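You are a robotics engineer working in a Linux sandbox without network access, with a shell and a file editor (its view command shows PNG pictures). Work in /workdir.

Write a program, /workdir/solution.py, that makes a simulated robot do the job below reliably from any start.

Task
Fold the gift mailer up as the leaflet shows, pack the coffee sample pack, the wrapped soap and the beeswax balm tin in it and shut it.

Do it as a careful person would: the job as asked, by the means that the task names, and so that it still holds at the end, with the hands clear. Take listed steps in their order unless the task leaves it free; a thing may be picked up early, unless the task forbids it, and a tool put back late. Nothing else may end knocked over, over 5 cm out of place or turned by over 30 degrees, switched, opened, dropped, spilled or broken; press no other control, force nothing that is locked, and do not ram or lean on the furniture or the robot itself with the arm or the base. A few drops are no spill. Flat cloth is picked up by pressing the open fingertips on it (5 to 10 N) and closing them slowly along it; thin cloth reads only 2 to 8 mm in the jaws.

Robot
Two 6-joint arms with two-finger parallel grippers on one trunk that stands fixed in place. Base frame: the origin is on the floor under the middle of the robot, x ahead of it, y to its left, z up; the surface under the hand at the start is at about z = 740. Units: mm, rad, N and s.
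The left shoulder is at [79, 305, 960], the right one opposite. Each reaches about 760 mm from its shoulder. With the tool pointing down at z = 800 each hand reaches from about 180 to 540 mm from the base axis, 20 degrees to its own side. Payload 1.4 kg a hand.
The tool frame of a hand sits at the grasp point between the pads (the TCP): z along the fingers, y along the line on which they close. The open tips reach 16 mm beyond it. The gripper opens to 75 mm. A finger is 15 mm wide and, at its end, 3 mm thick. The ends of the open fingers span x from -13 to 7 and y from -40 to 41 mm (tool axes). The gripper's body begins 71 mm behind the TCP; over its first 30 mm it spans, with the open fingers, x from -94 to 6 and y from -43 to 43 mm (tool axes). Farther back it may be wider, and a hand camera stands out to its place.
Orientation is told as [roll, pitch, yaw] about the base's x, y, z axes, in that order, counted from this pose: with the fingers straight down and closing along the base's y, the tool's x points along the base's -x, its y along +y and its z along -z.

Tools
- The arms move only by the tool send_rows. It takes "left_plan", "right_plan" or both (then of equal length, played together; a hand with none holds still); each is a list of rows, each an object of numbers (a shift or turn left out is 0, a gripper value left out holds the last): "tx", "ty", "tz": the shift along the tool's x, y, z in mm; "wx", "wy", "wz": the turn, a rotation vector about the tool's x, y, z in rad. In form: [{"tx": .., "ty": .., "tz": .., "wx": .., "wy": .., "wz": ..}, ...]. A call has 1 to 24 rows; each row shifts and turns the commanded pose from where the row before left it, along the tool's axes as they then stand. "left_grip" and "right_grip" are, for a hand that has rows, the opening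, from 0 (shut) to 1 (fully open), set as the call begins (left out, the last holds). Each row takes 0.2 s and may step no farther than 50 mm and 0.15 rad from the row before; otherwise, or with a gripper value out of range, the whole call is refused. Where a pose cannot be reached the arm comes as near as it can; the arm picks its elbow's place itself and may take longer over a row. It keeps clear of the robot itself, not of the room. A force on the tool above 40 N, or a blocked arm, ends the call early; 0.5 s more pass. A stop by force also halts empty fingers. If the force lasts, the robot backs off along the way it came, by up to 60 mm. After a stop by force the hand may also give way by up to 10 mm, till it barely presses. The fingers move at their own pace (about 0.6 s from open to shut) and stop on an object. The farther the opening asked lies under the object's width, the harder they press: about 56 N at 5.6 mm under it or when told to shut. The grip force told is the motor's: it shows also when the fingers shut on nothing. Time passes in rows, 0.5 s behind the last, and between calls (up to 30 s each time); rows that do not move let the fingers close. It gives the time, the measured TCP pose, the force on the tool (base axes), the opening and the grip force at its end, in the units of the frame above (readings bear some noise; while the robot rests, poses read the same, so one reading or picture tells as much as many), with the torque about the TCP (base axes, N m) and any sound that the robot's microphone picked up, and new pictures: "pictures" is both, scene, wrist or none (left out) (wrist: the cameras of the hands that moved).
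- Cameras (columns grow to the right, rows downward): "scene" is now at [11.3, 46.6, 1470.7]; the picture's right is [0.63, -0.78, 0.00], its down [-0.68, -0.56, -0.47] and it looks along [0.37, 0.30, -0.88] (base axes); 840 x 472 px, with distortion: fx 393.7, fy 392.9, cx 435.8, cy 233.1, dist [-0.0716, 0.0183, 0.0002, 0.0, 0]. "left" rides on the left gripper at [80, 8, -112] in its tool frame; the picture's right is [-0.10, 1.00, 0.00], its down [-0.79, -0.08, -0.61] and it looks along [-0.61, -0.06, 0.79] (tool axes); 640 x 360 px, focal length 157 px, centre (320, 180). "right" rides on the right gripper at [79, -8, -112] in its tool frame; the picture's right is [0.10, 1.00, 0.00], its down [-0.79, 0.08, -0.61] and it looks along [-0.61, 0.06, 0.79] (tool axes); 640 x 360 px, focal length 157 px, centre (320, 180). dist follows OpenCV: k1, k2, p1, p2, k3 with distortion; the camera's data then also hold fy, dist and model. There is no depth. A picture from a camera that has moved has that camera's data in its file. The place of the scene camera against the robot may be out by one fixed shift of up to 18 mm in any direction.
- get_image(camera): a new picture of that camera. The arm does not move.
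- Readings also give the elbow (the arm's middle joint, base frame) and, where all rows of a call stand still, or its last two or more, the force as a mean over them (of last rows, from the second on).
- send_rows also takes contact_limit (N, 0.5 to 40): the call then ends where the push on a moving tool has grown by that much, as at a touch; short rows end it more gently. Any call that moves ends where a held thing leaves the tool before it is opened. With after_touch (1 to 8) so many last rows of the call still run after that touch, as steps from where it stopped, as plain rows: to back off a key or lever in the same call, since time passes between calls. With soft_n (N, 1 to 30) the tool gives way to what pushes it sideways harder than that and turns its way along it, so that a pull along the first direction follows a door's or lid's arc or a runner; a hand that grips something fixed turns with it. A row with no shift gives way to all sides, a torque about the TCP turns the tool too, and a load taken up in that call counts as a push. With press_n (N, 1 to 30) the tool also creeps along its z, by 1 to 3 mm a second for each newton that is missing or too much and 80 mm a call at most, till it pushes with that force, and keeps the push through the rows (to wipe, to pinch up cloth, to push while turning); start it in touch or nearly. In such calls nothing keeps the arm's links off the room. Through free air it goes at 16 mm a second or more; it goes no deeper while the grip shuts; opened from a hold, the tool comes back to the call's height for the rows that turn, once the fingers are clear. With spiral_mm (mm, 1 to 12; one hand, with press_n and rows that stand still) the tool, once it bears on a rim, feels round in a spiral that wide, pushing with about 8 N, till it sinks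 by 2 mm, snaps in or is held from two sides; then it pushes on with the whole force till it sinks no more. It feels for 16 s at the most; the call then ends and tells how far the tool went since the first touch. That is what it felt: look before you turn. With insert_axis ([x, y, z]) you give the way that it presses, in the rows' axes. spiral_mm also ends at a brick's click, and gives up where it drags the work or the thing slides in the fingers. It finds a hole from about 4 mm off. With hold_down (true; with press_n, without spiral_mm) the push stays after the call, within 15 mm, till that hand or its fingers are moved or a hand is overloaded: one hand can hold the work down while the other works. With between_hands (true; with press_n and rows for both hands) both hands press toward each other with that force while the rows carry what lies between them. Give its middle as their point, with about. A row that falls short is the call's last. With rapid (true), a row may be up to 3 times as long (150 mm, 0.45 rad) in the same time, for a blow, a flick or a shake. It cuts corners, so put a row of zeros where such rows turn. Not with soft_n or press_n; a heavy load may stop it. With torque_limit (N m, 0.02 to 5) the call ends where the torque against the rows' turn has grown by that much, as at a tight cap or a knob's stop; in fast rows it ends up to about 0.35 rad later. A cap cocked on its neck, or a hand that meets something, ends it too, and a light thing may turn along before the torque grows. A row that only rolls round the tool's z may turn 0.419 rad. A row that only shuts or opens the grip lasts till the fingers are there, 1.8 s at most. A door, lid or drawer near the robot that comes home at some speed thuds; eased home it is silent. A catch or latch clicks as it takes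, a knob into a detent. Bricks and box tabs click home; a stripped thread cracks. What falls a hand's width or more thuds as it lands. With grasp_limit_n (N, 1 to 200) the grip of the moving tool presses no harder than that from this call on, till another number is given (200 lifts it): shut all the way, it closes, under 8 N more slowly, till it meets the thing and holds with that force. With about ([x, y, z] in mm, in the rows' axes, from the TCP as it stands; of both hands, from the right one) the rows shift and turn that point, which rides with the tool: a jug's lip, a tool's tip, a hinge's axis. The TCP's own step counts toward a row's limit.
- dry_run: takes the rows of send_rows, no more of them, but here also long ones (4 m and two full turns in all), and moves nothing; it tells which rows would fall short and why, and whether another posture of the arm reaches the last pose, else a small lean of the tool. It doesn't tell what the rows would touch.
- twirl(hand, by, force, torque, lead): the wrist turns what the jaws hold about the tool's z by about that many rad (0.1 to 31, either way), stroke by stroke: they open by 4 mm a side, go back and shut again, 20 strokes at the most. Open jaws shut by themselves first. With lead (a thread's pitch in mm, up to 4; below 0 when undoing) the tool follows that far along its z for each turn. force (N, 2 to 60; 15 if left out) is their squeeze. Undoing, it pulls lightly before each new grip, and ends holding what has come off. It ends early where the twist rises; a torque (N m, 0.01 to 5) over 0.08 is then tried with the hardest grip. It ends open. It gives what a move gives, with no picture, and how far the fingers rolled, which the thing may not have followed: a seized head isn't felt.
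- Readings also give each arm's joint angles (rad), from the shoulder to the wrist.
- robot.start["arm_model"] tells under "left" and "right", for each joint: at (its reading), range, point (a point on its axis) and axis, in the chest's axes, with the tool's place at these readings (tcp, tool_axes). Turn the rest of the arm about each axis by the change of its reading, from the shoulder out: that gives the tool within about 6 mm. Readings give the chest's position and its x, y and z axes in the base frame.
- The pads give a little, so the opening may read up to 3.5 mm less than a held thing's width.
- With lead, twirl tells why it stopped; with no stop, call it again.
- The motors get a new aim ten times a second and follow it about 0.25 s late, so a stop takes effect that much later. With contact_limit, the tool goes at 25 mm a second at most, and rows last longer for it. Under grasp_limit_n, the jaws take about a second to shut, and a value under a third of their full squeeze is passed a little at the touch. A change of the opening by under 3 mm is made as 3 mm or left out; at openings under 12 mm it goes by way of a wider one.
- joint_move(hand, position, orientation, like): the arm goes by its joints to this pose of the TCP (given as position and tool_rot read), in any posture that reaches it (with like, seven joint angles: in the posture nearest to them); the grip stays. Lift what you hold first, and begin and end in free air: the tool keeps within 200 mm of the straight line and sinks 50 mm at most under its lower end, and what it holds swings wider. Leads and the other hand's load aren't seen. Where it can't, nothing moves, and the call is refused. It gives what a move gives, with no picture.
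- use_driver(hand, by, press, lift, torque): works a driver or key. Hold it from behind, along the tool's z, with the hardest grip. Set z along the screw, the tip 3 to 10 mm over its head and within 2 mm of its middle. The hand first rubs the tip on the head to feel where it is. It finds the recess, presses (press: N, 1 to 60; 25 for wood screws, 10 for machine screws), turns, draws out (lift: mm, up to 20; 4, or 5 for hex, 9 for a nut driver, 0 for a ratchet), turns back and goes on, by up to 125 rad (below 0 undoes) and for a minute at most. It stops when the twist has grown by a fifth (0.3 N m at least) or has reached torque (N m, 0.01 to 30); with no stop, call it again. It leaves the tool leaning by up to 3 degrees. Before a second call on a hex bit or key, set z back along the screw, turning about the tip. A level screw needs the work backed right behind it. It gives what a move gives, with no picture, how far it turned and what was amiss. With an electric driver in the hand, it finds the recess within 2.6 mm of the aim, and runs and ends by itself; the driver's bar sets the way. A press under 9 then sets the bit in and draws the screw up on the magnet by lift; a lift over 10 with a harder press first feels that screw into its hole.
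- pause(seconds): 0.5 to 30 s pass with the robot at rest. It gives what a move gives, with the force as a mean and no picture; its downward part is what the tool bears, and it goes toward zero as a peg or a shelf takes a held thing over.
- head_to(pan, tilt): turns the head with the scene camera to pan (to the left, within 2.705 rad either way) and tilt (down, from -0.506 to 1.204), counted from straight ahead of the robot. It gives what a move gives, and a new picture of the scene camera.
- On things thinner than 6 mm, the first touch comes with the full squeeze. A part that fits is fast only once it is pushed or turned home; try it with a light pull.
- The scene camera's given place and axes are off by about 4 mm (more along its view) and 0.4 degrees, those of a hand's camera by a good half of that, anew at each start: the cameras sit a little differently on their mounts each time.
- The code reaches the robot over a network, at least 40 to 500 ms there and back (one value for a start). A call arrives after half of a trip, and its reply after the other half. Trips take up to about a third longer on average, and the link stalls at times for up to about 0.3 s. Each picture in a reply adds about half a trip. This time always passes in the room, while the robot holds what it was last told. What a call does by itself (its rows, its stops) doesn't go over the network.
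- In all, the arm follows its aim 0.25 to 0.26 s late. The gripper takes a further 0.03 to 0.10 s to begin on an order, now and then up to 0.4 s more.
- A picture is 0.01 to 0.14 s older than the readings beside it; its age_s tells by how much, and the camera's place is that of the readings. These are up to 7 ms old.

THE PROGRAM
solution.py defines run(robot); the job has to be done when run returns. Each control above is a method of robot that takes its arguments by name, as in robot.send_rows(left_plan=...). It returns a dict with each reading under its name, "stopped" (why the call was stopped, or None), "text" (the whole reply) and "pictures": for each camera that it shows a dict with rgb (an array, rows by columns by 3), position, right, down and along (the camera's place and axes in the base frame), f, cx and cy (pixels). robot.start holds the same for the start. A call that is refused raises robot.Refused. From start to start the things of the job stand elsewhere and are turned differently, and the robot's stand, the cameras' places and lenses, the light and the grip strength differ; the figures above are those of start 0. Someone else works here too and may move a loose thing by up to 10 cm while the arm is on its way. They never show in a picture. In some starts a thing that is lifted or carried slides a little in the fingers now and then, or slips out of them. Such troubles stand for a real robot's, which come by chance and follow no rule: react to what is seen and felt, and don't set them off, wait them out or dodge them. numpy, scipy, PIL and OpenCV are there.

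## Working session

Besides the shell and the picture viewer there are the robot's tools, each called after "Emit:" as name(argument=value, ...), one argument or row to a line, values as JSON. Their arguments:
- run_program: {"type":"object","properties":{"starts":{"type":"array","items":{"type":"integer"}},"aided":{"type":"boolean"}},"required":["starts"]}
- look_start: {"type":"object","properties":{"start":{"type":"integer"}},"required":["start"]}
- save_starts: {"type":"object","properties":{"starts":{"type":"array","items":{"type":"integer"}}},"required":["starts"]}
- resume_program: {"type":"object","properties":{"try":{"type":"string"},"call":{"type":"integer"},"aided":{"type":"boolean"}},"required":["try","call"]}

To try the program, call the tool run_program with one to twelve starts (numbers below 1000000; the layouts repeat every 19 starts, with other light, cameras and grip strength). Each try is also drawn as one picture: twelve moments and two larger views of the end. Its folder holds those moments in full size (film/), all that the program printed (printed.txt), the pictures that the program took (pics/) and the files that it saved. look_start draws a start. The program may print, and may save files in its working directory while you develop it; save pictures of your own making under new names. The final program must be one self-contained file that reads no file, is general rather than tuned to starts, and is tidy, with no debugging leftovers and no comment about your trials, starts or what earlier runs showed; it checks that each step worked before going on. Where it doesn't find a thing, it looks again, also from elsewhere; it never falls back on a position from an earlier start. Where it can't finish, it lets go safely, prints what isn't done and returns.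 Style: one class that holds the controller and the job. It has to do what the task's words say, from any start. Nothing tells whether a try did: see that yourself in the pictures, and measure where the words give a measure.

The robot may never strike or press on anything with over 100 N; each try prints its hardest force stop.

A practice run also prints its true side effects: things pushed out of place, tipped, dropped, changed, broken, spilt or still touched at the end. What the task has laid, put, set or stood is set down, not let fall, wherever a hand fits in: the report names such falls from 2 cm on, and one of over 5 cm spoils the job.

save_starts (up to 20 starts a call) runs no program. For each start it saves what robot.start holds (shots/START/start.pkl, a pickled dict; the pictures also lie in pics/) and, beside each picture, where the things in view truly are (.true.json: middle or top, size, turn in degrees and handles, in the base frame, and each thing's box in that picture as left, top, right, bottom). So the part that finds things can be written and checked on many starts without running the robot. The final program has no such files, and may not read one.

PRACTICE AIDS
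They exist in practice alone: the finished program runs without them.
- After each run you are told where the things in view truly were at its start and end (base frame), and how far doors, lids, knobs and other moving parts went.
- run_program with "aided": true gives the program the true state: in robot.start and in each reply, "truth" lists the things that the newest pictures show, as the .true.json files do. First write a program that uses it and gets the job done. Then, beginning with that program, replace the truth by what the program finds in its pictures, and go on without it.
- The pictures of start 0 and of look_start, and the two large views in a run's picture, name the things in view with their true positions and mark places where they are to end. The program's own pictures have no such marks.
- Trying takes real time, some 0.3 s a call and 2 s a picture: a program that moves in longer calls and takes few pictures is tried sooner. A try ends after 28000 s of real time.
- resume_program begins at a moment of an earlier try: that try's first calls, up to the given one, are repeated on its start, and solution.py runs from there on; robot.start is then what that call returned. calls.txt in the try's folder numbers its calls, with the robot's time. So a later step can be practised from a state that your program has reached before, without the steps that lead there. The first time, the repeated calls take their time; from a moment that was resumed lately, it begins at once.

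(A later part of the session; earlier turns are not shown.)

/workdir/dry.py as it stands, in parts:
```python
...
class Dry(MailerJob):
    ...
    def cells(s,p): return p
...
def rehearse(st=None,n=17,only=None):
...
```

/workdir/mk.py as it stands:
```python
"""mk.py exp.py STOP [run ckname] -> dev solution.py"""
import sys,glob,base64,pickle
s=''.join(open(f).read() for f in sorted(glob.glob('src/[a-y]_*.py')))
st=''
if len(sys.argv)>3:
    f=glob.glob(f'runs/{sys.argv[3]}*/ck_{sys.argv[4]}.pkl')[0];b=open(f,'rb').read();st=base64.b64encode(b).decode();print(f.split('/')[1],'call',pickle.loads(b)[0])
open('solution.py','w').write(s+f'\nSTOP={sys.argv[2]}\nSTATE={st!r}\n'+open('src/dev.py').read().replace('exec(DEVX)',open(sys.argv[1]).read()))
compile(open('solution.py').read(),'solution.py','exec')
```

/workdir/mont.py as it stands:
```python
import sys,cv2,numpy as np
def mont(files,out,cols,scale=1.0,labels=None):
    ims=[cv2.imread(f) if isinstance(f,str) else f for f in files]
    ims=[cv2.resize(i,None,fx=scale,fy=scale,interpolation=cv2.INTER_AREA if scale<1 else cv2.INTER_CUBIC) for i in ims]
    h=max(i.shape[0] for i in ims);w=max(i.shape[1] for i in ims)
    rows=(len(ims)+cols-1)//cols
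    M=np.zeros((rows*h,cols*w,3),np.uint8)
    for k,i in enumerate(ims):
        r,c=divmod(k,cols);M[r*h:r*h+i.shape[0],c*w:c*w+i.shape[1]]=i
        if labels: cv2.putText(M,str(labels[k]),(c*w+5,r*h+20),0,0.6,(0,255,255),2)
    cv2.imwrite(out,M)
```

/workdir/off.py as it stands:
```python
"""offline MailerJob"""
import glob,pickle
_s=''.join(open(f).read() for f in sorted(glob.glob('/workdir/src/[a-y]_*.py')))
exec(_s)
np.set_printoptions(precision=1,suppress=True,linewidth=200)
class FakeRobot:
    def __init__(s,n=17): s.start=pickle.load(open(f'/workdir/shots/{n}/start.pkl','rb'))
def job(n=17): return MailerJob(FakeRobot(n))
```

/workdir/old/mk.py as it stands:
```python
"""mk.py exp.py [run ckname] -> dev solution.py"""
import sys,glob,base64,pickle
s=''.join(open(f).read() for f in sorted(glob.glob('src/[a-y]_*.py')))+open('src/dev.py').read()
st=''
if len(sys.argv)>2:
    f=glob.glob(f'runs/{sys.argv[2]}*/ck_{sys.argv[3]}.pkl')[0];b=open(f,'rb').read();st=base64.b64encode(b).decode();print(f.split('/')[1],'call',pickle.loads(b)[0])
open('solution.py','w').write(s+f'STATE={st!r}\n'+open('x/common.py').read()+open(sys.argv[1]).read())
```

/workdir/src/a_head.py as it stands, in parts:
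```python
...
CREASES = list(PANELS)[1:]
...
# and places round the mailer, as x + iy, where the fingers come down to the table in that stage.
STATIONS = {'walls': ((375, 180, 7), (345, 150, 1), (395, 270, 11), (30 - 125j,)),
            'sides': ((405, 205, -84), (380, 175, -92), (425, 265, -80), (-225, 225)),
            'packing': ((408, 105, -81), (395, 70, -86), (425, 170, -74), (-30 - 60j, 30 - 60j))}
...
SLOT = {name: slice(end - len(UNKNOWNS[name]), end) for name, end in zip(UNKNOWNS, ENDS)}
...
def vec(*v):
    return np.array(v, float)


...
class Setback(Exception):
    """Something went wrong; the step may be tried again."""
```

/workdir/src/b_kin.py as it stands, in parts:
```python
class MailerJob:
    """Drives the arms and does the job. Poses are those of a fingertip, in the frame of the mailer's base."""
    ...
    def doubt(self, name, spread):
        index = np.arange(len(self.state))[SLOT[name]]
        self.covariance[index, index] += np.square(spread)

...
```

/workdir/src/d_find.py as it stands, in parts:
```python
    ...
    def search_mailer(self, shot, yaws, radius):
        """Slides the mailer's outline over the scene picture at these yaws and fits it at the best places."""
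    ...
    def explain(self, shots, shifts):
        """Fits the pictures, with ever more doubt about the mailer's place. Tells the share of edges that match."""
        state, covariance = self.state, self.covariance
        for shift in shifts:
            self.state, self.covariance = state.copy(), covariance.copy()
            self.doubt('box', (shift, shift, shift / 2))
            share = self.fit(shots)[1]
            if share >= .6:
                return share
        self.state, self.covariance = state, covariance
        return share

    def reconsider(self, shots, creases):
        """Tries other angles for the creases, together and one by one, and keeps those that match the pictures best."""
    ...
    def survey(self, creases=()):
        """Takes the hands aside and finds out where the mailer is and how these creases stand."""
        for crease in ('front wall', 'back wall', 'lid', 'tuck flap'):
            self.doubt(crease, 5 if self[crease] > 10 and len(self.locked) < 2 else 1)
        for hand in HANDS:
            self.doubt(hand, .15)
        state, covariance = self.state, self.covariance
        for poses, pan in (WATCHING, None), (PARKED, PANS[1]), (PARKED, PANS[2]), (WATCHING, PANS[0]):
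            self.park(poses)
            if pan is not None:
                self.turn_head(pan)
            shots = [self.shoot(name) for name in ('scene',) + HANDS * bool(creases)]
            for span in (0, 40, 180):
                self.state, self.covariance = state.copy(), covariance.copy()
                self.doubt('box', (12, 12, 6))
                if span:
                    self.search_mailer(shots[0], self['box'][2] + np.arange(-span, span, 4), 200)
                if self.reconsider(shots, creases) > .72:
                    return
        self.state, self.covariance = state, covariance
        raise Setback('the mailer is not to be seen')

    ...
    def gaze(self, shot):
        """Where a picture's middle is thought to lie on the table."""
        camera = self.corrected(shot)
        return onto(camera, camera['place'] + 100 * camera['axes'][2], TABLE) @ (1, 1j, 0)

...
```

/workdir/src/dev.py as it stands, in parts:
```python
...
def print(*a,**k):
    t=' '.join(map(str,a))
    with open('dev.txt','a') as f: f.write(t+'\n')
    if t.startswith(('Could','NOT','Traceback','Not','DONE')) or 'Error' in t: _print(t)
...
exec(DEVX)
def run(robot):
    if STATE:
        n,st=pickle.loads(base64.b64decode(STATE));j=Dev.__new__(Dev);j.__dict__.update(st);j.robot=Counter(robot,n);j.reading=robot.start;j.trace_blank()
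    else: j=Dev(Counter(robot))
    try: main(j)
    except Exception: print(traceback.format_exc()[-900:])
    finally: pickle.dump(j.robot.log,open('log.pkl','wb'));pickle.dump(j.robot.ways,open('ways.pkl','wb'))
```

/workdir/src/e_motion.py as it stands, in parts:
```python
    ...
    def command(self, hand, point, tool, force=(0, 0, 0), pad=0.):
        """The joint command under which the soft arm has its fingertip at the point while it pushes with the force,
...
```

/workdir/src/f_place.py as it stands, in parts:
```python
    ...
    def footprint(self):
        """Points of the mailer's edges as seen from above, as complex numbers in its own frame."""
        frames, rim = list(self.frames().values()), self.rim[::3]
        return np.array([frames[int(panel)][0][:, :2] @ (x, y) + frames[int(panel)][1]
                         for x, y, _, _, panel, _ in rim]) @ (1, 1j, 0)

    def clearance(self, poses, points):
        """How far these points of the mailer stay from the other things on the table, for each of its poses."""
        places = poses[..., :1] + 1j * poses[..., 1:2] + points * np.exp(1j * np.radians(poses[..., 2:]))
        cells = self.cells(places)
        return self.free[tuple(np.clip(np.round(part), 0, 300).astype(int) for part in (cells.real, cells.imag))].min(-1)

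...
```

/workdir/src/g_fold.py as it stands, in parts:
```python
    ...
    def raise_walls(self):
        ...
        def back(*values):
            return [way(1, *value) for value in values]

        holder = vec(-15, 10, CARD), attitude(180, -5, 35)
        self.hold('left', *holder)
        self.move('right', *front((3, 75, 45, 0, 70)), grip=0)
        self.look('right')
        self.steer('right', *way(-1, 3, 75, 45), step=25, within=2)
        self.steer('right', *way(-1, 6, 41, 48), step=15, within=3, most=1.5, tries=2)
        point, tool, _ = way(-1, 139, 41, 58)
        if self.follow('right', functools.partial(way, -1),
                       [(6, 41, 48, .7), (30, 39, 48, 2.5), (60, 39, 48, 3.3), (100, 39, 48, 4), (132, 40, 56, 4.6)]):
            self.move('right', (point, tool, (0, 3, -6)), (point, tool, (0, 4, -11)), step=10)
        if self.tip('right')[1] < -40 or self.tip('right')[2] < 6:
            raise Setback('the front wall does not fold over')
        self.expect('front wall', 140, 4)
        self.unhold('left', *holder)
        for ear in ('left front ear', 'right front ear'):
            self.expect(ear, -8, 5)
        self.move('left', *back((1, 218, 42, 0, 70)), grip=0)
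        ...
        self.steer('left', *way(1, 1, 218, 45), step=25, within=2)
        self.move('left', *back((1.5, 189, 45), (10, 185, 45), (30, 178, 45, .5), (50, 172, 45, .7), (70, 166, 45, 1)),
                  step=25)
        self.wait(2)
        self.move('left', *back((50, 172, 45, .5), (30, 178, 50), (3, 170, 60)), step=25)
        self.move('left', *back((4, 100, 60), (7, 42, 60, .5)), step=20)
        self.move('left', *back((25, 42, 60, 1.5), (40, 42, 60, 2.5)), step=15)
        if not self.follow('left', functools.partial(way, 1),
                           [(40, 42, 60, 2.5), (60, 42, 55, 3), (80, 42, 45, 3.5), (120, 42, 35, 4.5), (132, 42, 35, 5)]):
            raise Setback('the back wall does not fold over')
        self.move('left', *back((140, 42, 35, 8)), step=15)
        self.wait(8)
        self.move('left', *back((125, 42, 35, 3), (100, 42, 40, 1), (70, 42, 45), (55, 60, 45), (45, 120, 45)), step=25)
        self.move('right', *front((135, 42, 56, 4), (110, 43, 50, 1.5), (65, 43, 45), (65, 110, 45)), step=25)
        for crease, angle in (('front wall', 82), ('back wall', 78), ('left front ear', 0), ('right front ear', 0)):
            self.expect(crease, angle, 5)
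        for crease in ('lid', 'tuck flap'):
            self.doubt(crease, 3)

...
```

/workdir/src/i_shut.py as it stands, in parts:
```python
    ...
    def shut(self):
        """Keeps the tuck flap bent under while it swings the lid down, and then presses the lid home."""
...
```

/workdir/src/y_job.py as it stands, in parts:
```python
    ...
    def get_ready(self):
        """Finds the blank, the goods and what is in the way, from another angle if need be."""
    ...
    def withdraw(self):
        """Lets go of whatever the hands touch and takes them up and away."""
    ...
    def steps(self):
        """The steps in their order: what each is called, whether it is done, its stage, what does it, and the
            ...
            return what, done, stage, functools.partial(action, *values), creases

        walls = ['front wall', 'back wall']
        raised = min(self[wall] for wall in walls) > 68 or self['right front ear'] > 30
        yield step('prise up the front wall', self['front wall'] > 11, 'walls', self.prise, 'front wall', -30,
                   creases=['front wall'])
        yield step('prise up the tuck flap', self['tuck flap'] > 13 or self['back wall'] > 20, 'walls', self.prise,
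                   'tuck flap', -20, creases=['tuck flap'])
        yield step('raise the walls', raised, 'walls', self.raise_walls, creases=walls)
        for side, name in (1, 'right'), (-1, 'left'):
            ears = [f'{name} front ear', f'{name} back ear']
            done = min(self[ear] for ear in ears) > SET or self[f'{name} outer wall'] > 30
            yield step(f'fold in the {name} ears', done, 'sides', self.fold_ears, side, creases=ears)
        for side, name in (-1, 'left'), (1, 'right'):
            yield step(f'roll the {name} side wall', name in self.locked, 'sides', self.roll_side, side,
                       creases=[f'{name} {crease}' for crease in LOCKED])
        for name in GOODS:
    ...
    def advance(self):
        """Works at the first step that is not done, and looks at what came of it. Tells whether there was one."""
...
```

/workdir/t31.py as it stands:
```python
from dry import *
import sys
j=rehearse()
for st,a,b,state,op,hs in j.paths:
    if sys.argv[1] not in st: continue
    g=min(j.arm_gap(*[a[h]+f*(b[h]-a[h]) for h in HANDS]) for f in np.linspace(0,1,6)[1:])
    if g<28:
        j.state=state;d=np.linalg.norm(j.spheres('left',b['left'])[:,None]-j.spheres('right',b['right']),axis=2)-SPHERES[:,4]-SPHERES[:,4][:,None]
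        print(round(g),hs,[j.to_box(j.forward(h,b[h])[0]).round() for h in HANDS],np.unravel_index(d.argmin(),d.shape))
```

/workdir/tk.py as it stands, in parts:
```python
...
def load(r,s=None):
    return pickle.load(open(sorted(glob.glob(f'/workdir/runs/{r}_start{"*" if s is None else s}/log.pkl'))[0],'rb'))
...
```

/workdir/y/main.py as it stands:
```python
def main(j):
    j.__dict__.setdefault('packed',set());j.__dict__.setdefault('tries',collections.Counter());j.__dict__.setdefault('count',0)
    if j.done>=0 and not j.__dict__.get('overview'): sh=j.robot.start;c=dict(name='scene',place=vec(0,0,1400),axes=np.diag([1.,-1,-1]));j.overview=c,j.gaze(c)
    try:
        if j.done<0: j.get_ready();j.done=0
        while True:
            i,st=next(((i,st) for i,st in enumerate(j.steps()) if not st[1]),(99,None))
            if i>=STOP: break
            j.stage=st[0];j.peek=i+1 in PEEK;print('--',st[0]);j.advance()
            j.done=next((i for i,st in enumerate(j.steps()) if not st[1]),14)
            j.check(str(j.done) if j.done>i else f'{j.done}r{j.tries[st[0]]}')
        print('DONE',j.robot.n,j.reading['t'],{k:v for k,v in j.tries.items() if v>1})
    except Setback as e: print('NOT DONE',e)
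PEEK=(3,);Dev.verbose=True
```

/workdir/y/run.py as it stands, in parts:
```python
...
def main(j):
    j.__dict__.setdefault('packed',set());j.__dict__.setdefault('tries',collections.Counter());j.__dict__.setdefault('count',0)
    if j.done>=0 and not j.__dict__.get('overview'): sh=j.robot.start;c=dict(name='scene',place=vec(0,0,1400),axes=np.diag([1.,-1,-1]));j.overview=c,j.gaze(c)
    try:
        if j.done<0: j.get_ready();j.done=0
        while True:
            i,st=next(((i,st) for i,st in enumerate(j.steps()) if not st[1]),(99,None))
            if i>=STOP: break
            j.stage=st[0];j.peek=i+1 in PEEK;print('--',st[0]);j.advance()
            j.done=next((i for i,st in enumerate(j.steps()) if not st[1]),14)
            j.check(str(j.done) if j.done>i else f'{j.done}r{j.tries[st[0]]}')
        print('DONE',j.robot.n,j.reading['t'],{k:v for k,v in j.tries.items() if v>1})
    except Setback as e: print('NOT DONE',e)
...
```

```bash
cd /workdir; python dry.py 2>&1 | grep -i "walls"; python - <<'E'
p='src/g_fold.py';s=open(p).read()
s=s.replace("[(6, 41, 48, .7), (30, 39, 48, 2.5), (60, 39, 48, 3.3), (100, 39, 48, 4), (132, 40, 56, 4.6)]","[(6, 41, 48, .7), (30, 39, 56, 2.5), (60, 40, 68, 3.3), (105, 42, 70, 4), (132, 42, 58, 4.6)]")
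s=s.replace("[(40, 42, 60, 2.5), (60, 42, 55, 3), (80, 42, 45, 3.5), (120, 42, 35, 4.5), (132, 42, 35, 5)]","[(40, 42, 60, 2.5), (60, 42, 64, 3), (100, 42, 64, 4), (132, 42, 48, 5)]")
s=s.replace("back((140, 42, 35, 8))","back((140, 42, 42, 8))").replace("back((125, 42, 35, 3), (100, 42, 40, 1)","back((125, 42, 45, 3), (100, 42, 45, 1)")
open(p,'w').write(s)
E
python dry.py 2>&1 | grep -i "walls"; python t31.py walls
cat > t33.py <<'E'
from dry import *
import sys
st=sys.argv[1];stage=sys.argv[2]
j=rehearse()
_,lo,hi,_=STATIONS[stage]
for pose in itertools.product(*zip(lo,hi)):
    j.state[SLOT['box']]=pose
    rs=[(round(j.command(h,p,R,*f,pad=pad)[1]),h[0],*p.round().astype(int).tolist()) for s,h,p,R,f,pad in j.ways if st in s]
    print(pose,*[x for x in sorted(rs,key=lambda r:r[0])[:3] if x[0]<4])
E
python t33.py "raise the walls" walls
```

```text
raise the walls 8 85 0 left [ 29. 137.   7.] 0.2
raise the walls (5, 'left', array([ 28., 219.,  10.])) (9, 'left', array([ 28., 267.,  75.]))
raise the walls 5 85 0 left [ 29. 137.   7.] 0.2
raise the walls (5, 'left', array([ 28., 219.,  10.])) (9, 'left', array([ 28., 267.,  75.]))
25 ['right'] [array([-16.,  19.,  16.]), array([ 28., -39.,  44.])] (np.int64(14), np.int64(3))
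22 ['right'] [array([-16.,  19.,  16.]), array([ 28., -34.,  41.])] (np.int64(13), np.int64(3))
21 ['right'] [array([-16.,  19.,  16.]), array([ 28., -32.,  37.])] (np.int64(13), np.int64(3))
21 ['right'] [array([-16.,  19.,  16.]), array([ 28., -32.,  37.])] (np.int64(13), np.int64(3))
21 ['left'] [array([-16.,  19.,  16.]), array([ 28., -32.,  37.])] (np.int64(13), np.int64(3))
21 ['left'] [array([-16.,  19.,  21.]), array([ 28., -32.,  37.])] (np.int64(13), np.int64(3))
21 ['left'] [array([-16., -51., 186.]), array([ 28., -32.,  37.])] (np.int64(3), np.int64(5))
22 ['left'] [array([28., 58., 50.]), array([ 28., -32.,  37.])] (np.int64(10), np.int64(3))
14 ['left'] [array([28., 51., 49.]), array([ 28., -32.,  37.])] (np.int64(10), np.int64(3))
7 ['left'] [array([28., 44., 48.]), array([ 28., -32.,  37.])] (np.int64(10), np.int64(3))
5 ['left'] [array([28., 37., 45.]), array([ 28., -32.,  37.])] (np.int64(10), np.int64(3))
5 ['left'] [array([28., 33., 43.]), array([ 28., -32.,  37.])] (np.int64(10), np.int64(3))
8 ['left'] [array([28., 28., 40.]), array([ 28., -32.,  37.])] (np.int64(10), np.int64(3))
6 ['left'] [array([28., 36., 47.]), array([ 28., -32.,  37.])] (np.int64(10), np.int64(3))
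6 ['left'] [array([28., 53., 54.]), array([ 28., -32.,  37.])] (np.int64(10), np.int64(3))
17 ['left'] [array([28., 75., 52.]), array([ 28., -32.,  37.])] (np.int64(10), np.int64(3))
(345, 150, 1)
(345, 150, 11)
(345, 270, 1) (-34, 'l', 28, 219, 10) (-27, 'l', 28, 267, 5) (-26, 'l', 28, 267, 75)
(345, 270, 11) (-11, 'l', 28, 219, 10) (-4, 'l', 28, 267, 75) (-2, 'l', 28, 203, 90)
(395, 150, 1) (-3, 'l', 28, 219, 10) (3, 'l', 28, 267, 75)
(395, 150, 11)
(395, 270, 1) (-91, 'l', 28, 219, 10) (-82, 'l', 28, 267, 5) (-72, 'l', 28, 267, 75)
(395, 270, 11) (-46, 'r', 28, -34, 42) (-40, 'r', 28, -19, 31) (-38, 'r', 28, -67, 40)
```

```bash
cd /workdir; cat > t34.py <<'E'
from tk import *
import sys
n,st=pickle.load(open(f'runs/{sys.argv[1]}/ck_{sys.argv[2]}.pkl','rb'))
j=job(17);j.__dict__.update(st)
if not getattr(j,'overview',None):
    c=dict(name='scene',place=vec(0,0,1400),axes=np.diag([1.,-1,-1]));j.overview=c,j.gaze(c)
stage=sys.argv[3];best,lo,hi,ws=STATIONS[stage]
for yaw in (lo[2],hi[2]):
    print('yaw',yaw)
    for x in np.arange(lo[0]-20,hi[0]+1,10):
        print(x,[int(j.clearance(vec(x,y,yaw)[None],np.r_[j.footprint(),ws])[0]) for y in range(lo[1],hi[1]+1,20)])
im=np.uint8(np.clip(j.free*2+100,0,255))[...,None].repeat(3,2);im=cv2.resize(im,None,fx=2,fy=2)
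for p in j.cells(complex(*j['box'][:2])+j.footprint()*np.exp(1j*np.radians(j['box'][2]))): cv2.circle(im,(int(p.imag*2),int(p.real*2)),1,(0,0,255))
cv2.imwrite('v/a.png',im[::-1,::-1])
E
python t34.py 089_start4 2 walls
```

```text
yaw 1
325 [4, 8, 12, 16, 23, 28, 34]
335 [-8, -4, 4, 8, 16, 20, 26]
345 [-20, -16, -11, -4, 4, 8, 16]
355 [-24, -23, -17, -12, -8, 4, 8]
365 [-35, -34, -29, -23, -17, -12, -8]
375 [-40, -42, -37, -30, -25, -19, -14]
385 [-51, -49, -47, -42, -37, -30, -25]
395 [-58, -56, -55, -50, -43, -38, -33]
yaw 11
325 [8, 12, 17, 23, 29, 34, 40]
335 [-4, 4, 11, 16, 21, 26, 33]
345 [-16, -8, -4, 4, 11, 16, 21]
355 [-23, -16, -12, -5, 4, 8, 14]
365 [-34, -28, -23, -16, -12, -5, 4]
375 [-42, -35, -30, -24, -19, -12, -8]
385 [-52, -47, -42, -35, -30, -24, -19]
395 [-60, -55, -49, -43, -38, -31, -26]
```

```bash
cd /workdir; cat > t35.py <<'E'
from dry import *
import sys
stage=sys.argv[1];xs,ys,yaws=(eval(a) for a in sys.argv[2:5])
j=rehearse();names=[w for w,_,s,*_ in j.steps() if s==stage]
W=[w for w in j.ways if w[0] in names]
for yaw in yaws:
    print('yaw',yaw,list(ys))
    for x in xs:
        o=[]
        for y in ys:
            j.state[SLOT['box']]=x,y,yaw
            r=min((round(j.command(h,p,R,*f,pad=pad)[1]),h[0],*p.round().astype(int).tolist()) for s,h,p,R,f,pad in W)
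            o.append(f'{r[0]}'+(f'{r[1]}{r[2:]}'.replace(' ','') if r[0]<0 else ''))
        print(x,*o)
E
python t35.py walls "range(305,400,15)" "range(150,271,30)" "(1,11)"
```

```text
yaw 1 [150, 180, 210, 240, 270]
305 -2l(-30,-49,3) -1l(-30,-49,3) -2l(28,219,10) -10l(28,219,10) -22l(28,219,10)
320 5 3 -5l(28,219,10) -14l(28,219,10) -31l(28,219,10)
335 8 1 -7l(28,219,10) -18l(28,219,10) -31l(28,219,10)
350 6 -2l(28,219,10) -11l(28,219,10) -29l(28,219,10) -39l(28,219,10)
365 4 -5l(28,219,10) -16l(28,219,10) -29l(28,219,10) -56l(28,219,10)
380 1 -9l(28,219,10) -26l(28,219,10) -39l(28,219,10) -73l(28,219,10)
395 -3l(28,219,10) -14l(28,219,10) -26l(28,219,10) -56l(28,219,10) -91l(28,219,10)
yaw 11 [150, 180, 210, 240, 270]
305 -9l(-20,194,3) -9l(-20,194,3) -9l(-20,194,3) -9l(-20,194,3) -9l(-20,194,3)
320 -3l(-20,194,3) -3l(-20,194,3) -3l(-20,194,3) -4l(-20,221,1) -7l(28,219,10)
335 4 4 4 0 -9l(28,219,10)
350 11 11 6 -2l(28,219,10) -12l(28,219,10)
365 18 13 5 -4l(28,219,10) -15l(28,219,10)
380 19 11 3 -6l(28,219,10) -28r(28,-34,42)
395 18 10 1 -17r(28,-34,42) -46r(28,-34,42)
```

```bash
cd /workdir; sed -i "s/'walls': ((375, 180, 7), (345, 150, 1), (395, 270, 11)/'walls': ((372, 175, 7), (328, 150, 2), (395, 235, 11)/" src/a_head.py; python mk.py y/x.py 3 089_start4 2
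```

```text
089_start4 call 87
```

Emit:
resume_program(
  try="089_start4",
  call=87,
  aided=true,
)

```text
start 4: the program ran to its end; ended at 273 s after 117 calls; force stops 0; side effects: none; picture: runs/094_start4/film.png
truly, at the start (base frame, mm): gift mailer middle [348.0, 231.0, 741.0], turned -36.0 degrees; coffee sample pack middle [321.0, -233.0, 756.0], turned -178.0 degrees; gift mailer inside top [351.0, 234.0, 743.0], turned -36.0 degrees; wrapped soap middle [318.0, -146.0, 756.0], turned -178.0 degrees; beeswax balm tin middle [316.0, -73.0, 756.0], turned -178.0 degrees; goods board middle [319.0, -158.0, 744.0], turned -178.0 degrees; gift mailer front wall middle [304.0, 170.0, 741.0], turned to 0.0 degrees (shut 90.0, open 0.0); gift mailer right front ear middle [390.0, 108.0, 741.0], turned to -0.0 degrees (shut 90.0, open 0.0); gift mailer right outer wall middle [441.0, 163.0, 741.0], turned to -0.0 degrees (shut 90.0, open 0.0); gift mailer right wall top middle [465.0, 145.0, 741.0], turned to -0.0 degrees (shut 90.0, open 0.0); gift mailer right inner wall middle [489.0, 128.0, 741.0], turned to 0.0 degrees (shut 90.0, open 0.0); gift mailer back wall middle [393.0, 292.0, 741.0], turned to -0.0 degrees (shut 90.0, open 0.0); gift mailer right back ear middle [478.0, 228.0, 741.0], turned to 0.0 degrees (shut 90.0, open 0.0); gift mailer left front ear middle [219.0, 234.0, 741.0], turned to -0.0 degrees (shut 90.0, open 0.0); gift mailer left outer wall middle [256.0, 299.0, 741.0], turned to -0.0 degrees (shut 90.0, open 0.0); gift mailer left back ear middle [307.0, 353.0, 741.0], turned to 0.0 degrees (shut 90.0, open 0.0)
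truly, at the end (base frame, mm): gift mailer middle [332.0, 280.0, 742.0], turned 7.0 degrees; coffee sample pack middle [321.0, -233.0, 756.0], turned -178.0 degrees; gift mailer inside top [331.0, 284.0, 743.0], turned 7.0 degrees; wrapped soap middle [318.0, -146.0, 756.0], turned -178.0 degrees; beeswax balm tin middle [316.0, -73.0, 756.0], turned -178.0 degrees; gift mailer tuck flap middle [324.0, 350.0, 909.0], turned to 24.7 degrees (shut 90.0, open 0.0); gift mailer right lid wing middle [420.0, 358.0, 841.0], turned to -0.5 degrees (shut 90.0, open 0.0); gift mailer lid middle [324.0, 347.0, 840.0], turned to -0.6 degrees (shut 90.0, open 0.0); gift mailer left lid wing middle [229.0, 336.0, 841.0], turned to 0.1 degrees (shut 90.0, open 0.0); gift mailer back wall middle [326.0, 333.0, 768.0], turned to 79.9 degrees (shut 90.0, open 0.0); gift mailer right back ear middle [431.0, 345.0, 766.0], turned to -0.8 degrees (shut 90.0, open 0.0); goods board middle [319.0, -158.0, 744.0], turned -178.0 degrees; gift mailer left back ear middle [220.0, 321.0, 766.0], turned to -0.8 degrees (shut 90.0, open 0.0); gift mailer right outer wall middle [446.0, 293.0, 742.0], turned to -0.0 degrees (shut 90.0, open 0.0); gift mailer right wall top middle [476.0, 297.0, 741.0], turned to 0.0 degrees (shut 90.0, open 0.0); gift mailer front wall middle [338.0, 228.0, 768.0], turned to 83.5 degrees (shut 90.0, open 0.0)
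truly, parts that move: gift mailer front wall turns from 90 (shut) to 0 (open) degrees: 0 at the start, 0 to 140.6 on the way, 83.5 at the end; gift mailer right front ear turns from 90 (shut) to 0 (open) degrees: -0 at the start, -8.4 to 0.1 on the way, -1.1 at the end; gift mailer right outer wall turns from 90 (shut) to 0 (open) degrees: -0 at the start, -0 to 1.1 on the way, -0 at the end; gift mailer right wall top turns from 90 (shut) to 0 (open) degrees: -0 at the start, -0 to -0 on the way, 0 at the end; gift mailer right inner wall turns from 90 (shut) to 0 (open) degrees: 0 at the start, 0 to 0 on the way, -0 at the end; gift mailer back wall turns from 90 (shut) to 0 (open) degrees: -0 at the start, -0 to 139.5 on the way, 79.9 at the end; gift mailer right back ear turns from 90 (shut) to 0 (open) degrees: 0 at the start, -7 to 0 on the way, -0.8 at the end; gift mailer left front ear turns from 90 (shut) to 0 (open) degrees: -0 at the start, -8.4 to 0.6 on the way, -1.1 at the end
```

```bash
cd /workdir; cat > pk.sh <<'E'
#!/bin/bash
# pk.sh RUN: peek trace, one line per move
python3 - "$1" "${2:-0}" "${3:-9999}" <<'P'
import sys,glob,re
f=sorted(glob.glob(f'runs/{sys.argv[1]}*/dev.txt'))[0];out=[];box=None;on=True
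for l in open(f):
    l=re.sub(r'\.(?=[ \]])','',l.rstrip());l=re.sub(r' +',' ',l).replace('[ ','[').replace(' ]',']').strip()
    m=re.match(r'(peek|look|survey|!!) (\d+)',l)
    if m: on=int(sys.argv[2])<=int(m[2])<=int(sys.argv[3])
    if not on: continue
    if l.startswith('f '): out[-1]+=' |'+re.sub(r'^f \d+ \[[^]]*\]','',l);continue
    if l.startswith('peek'):
        b=re.findall(r'(?<![lr]) \[[^]]*\]',l)
        if b and b[0]==box: l=l.replace(box,'')
        elif b: box=b[0]
        l=l[5:]
    out.append(l[:150])
print('\n'.join(out))
P
E
chmod +x pk.sh; ./pk.sh 094 104
```

```text
105 r [29 -102 1] [333 263 4] fw=30
107 r [27 -99 1] fw=30
109 r [24 -92 10] fw=30 | [4 4 2] [0 0.9 1.1]
111 r [27 -87 17] fw=33 | [1 1 -1] [0.4 2.4 1.2]
113 r [27 -83 22] fw=40 | [1 1 -0] [0.6 3.3 1.3]
115 r [28 -81 26] fw=45 | [-0 3 2] [0.6 3.7 1.4]
117 r [26 -77 28] fw=48 | [2 2 2] [0.6 4.4 1.6]
119 r [27 -74 33] fw=54 | [1 1 1] [0.7 5.1 1.7]
121 r [26 -71 33] fw=58 | [2 3 3] [0.8 5.8 1.4]
123 r [26 -69 35] fw=60 | [2 3 3] [0.8 6.2 1.6]
125 r [26 -65 36] fw=66 | [2 2 3] [0.9 6.9 1.7]
127 r [26 -61 38] fw=72 | [2 1 2] [0.9 7.1 1.4]
129 r [27 -56 40] fw=78 | [1 1 2] [1 7.1 0.8]
131 r [31 -52 40] fw=83 | [-3 2 3] [1 7.1 0.2]
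133 r [31 -49 37] fw=86 | [-3 4 6] [0.7 6.7 -0.2]
135 r [29 -47 38] fw=89 | [-1 5 4] [0.3 5.9 -0]
137 r [28 -45 38] fw=93 | [0 5 4] [0.1 5.5 0]
139 r [27 -42 40] fw=95 | [1 5 2] [0 5.4 -0.4]
141 r [25 -40 37] fw=99 | [3 5 3] [-0 5.3 -0.9]
143 r [26 -39 32] fw=101 | [2 8 8] [0.1 5.4 -1.3]
145 r [26 -38 29] fw=103 | [2 9 9] [0.2 5.6 -1.6]
147 r [27 -34 30] fw=110 | [1 7 7] [0.3 6.1 -1.8]
149 r [26 -29 27] fw=118 | [2 6 8] [0.3 6.2 -2.6]
151 r [26 -26 26] fw=125 | [2 5 7] [0.4 6.7 -3.3]
153 r [26 -29 12] fw=135
155 l [-14 -61 173] fw=136
157 l [30 266 72] fw=136 tf=26 lfe=-2 rfe=-2
look 158 l 0.98 box [333 263 4] err [16.7 0.5 0.6] lfe=-2(-8) rfe=-2(-6)
160 l [34 269 8] fw=136 tf=26 lfe=-2 rfe=-2
162 l [33 269 8] fw=136 tf=26 lfe=-2 rfe=-2
164 l [33 268 8] fw=136 tf=26 lfe=-2 rfe=-2
166 l [30 109 155] [332 263 4] fw=137 bw=56 l=13 tf=33 lfe=-3 rfe=-3
169 l [31 215 11] fw=137 bw=26 tf=27 lfe=-3 rfe=-3
171 l [34 92 8] [332 262 3] fw=138 bw=37 l=2 tf=27 lfe=-4 rfe=-4
173 l [32 76 30] tilt 1 fw=138 bw=47 l=4 tf=27 lfe=-5 rfe=-5
175 l [32 75 32] tilt 2 fw=139 bw=47 l=2 tf=27 lfe=-6 rfe=-6 | [-4 2 1] [0 -2.1 1.8]
177 l [32 73 36] tilt 3 fw=140 bw=48 tf=27 lfe=-7 rfe=-7 | [-4 -3 1] [-0.4 -2.1 1.8]
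179 l [31 70 38] tilt 4 fw=140 bw=52 tf=27 lfe=-7 rfe=-7 | [-3 -4 1] [-0.9 -2.8 1.7]
181 l [31 66 41] tilt 4 fw=140 bw=58 tf=27 lfe=-8 rfe=-8 | [-3 -2 -0] [-1.2 -3.6 1.6]
183 l [28 60 42] tilt 5 fw=140 bw=67 tf=27 lfe=-8 rfe=-8 | [-0 -1 1] [-1.5 -4.4 1.2]
185 l [28 54 42] tilt 5 fw=141 bw=76 tf=27 lfe=-8 rfe=-8 | [0 -1 1] [-1.6 -4.8 0.6]
187 l [24 48 41] [333 261 3] tilt 2 fw=139 bw=90 tf=27 lfe=-8 rfe=-8 | [4 -1 2] [-1.5 -5.1 -0]
189 l [25 35 45] [333 261 4] fw=138 bw=109 tf=27 lfe=-6 rfe=-6 | [3 7 -3] [-1.1 -5.3 -0.6]
191 l [25 23 39] fw=138 bw=126 tf=27 lfe=-6 rfe=-6 | [3 6 -1] [-0.8 -4.5 -2.7]
193 l [25 17 34] fw=138 bw=136 tf=27 lfe=-6 rfe=-6 | [3 4 -1] [-0.5 -3.6 -3.9]
195 l [25 16 32] fw=138 bw=138 tf=26 lfe=-6 rfe=-6 rbe=-4
198 l [29 130 88] fw=139 bw=81 tf=25 lfe=-6 rfe=-6
200 r [28 -100 93] [332 280 6] fw=84 bw=80 tf=25
survey 204 0.95 box [332 280 6] err [14.7 2.4 0.2] fw=84 bw=80 tf=25
```

```bash
cd /workdir; python - <<'E'
p='src/d_find.py';s=open(p).read()
old=s[s.index("            for span in (0, 40, 180):"):s.index("        self.state, self.covariance = state, covariance\n        raise Setback('the mailer is not")]
new="""            for span, loose in (0, creases), (40, creases), (180, creases), (40, CREASES):
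                self.state, self.covariance = state.copy(), covariance.copy()
                self.doubt('box', (12, 12, 6))
                if span:
                    self.search_mailer(shots[0], self['box'][2] + np.arange(-span, span, 4), 200)
                if self.reconsider(shots, loose) > .72:
                    return
"""
s=s.replace(old,new);open(p,'w').write(s)
p='src/y_job.py';s=open(p).read()
s=s.replace("self.raise_walls, creases=walls)","self.raise_walls, creases=walls + ['lid'])")
s+='''
    def work(self):
        try:
            self.get_ready()
            while self.advance():
                pass
        except (Setback, self.robot.Refused) as setback:
            print(f'Giving up: {setback}.')
            self.withdraw()
            print('Not done:', ', '.join(what for what, done, *_ in self.steps() if not done) + '.')
        else:
            print('The mailer is folded, packed and shut.')
'''
open(p,'w').write(s)
open('src/z_run.py','w').write('''

def run(robot):
    MailerJob(robot).work()
''')
E
sed -i 's/^PEEK=.*/PEEK=()/' y/main.py; cat y/base.py y/main.py > y/run.py; python mk.py y/run.py 99
```

```text
(no output)
```

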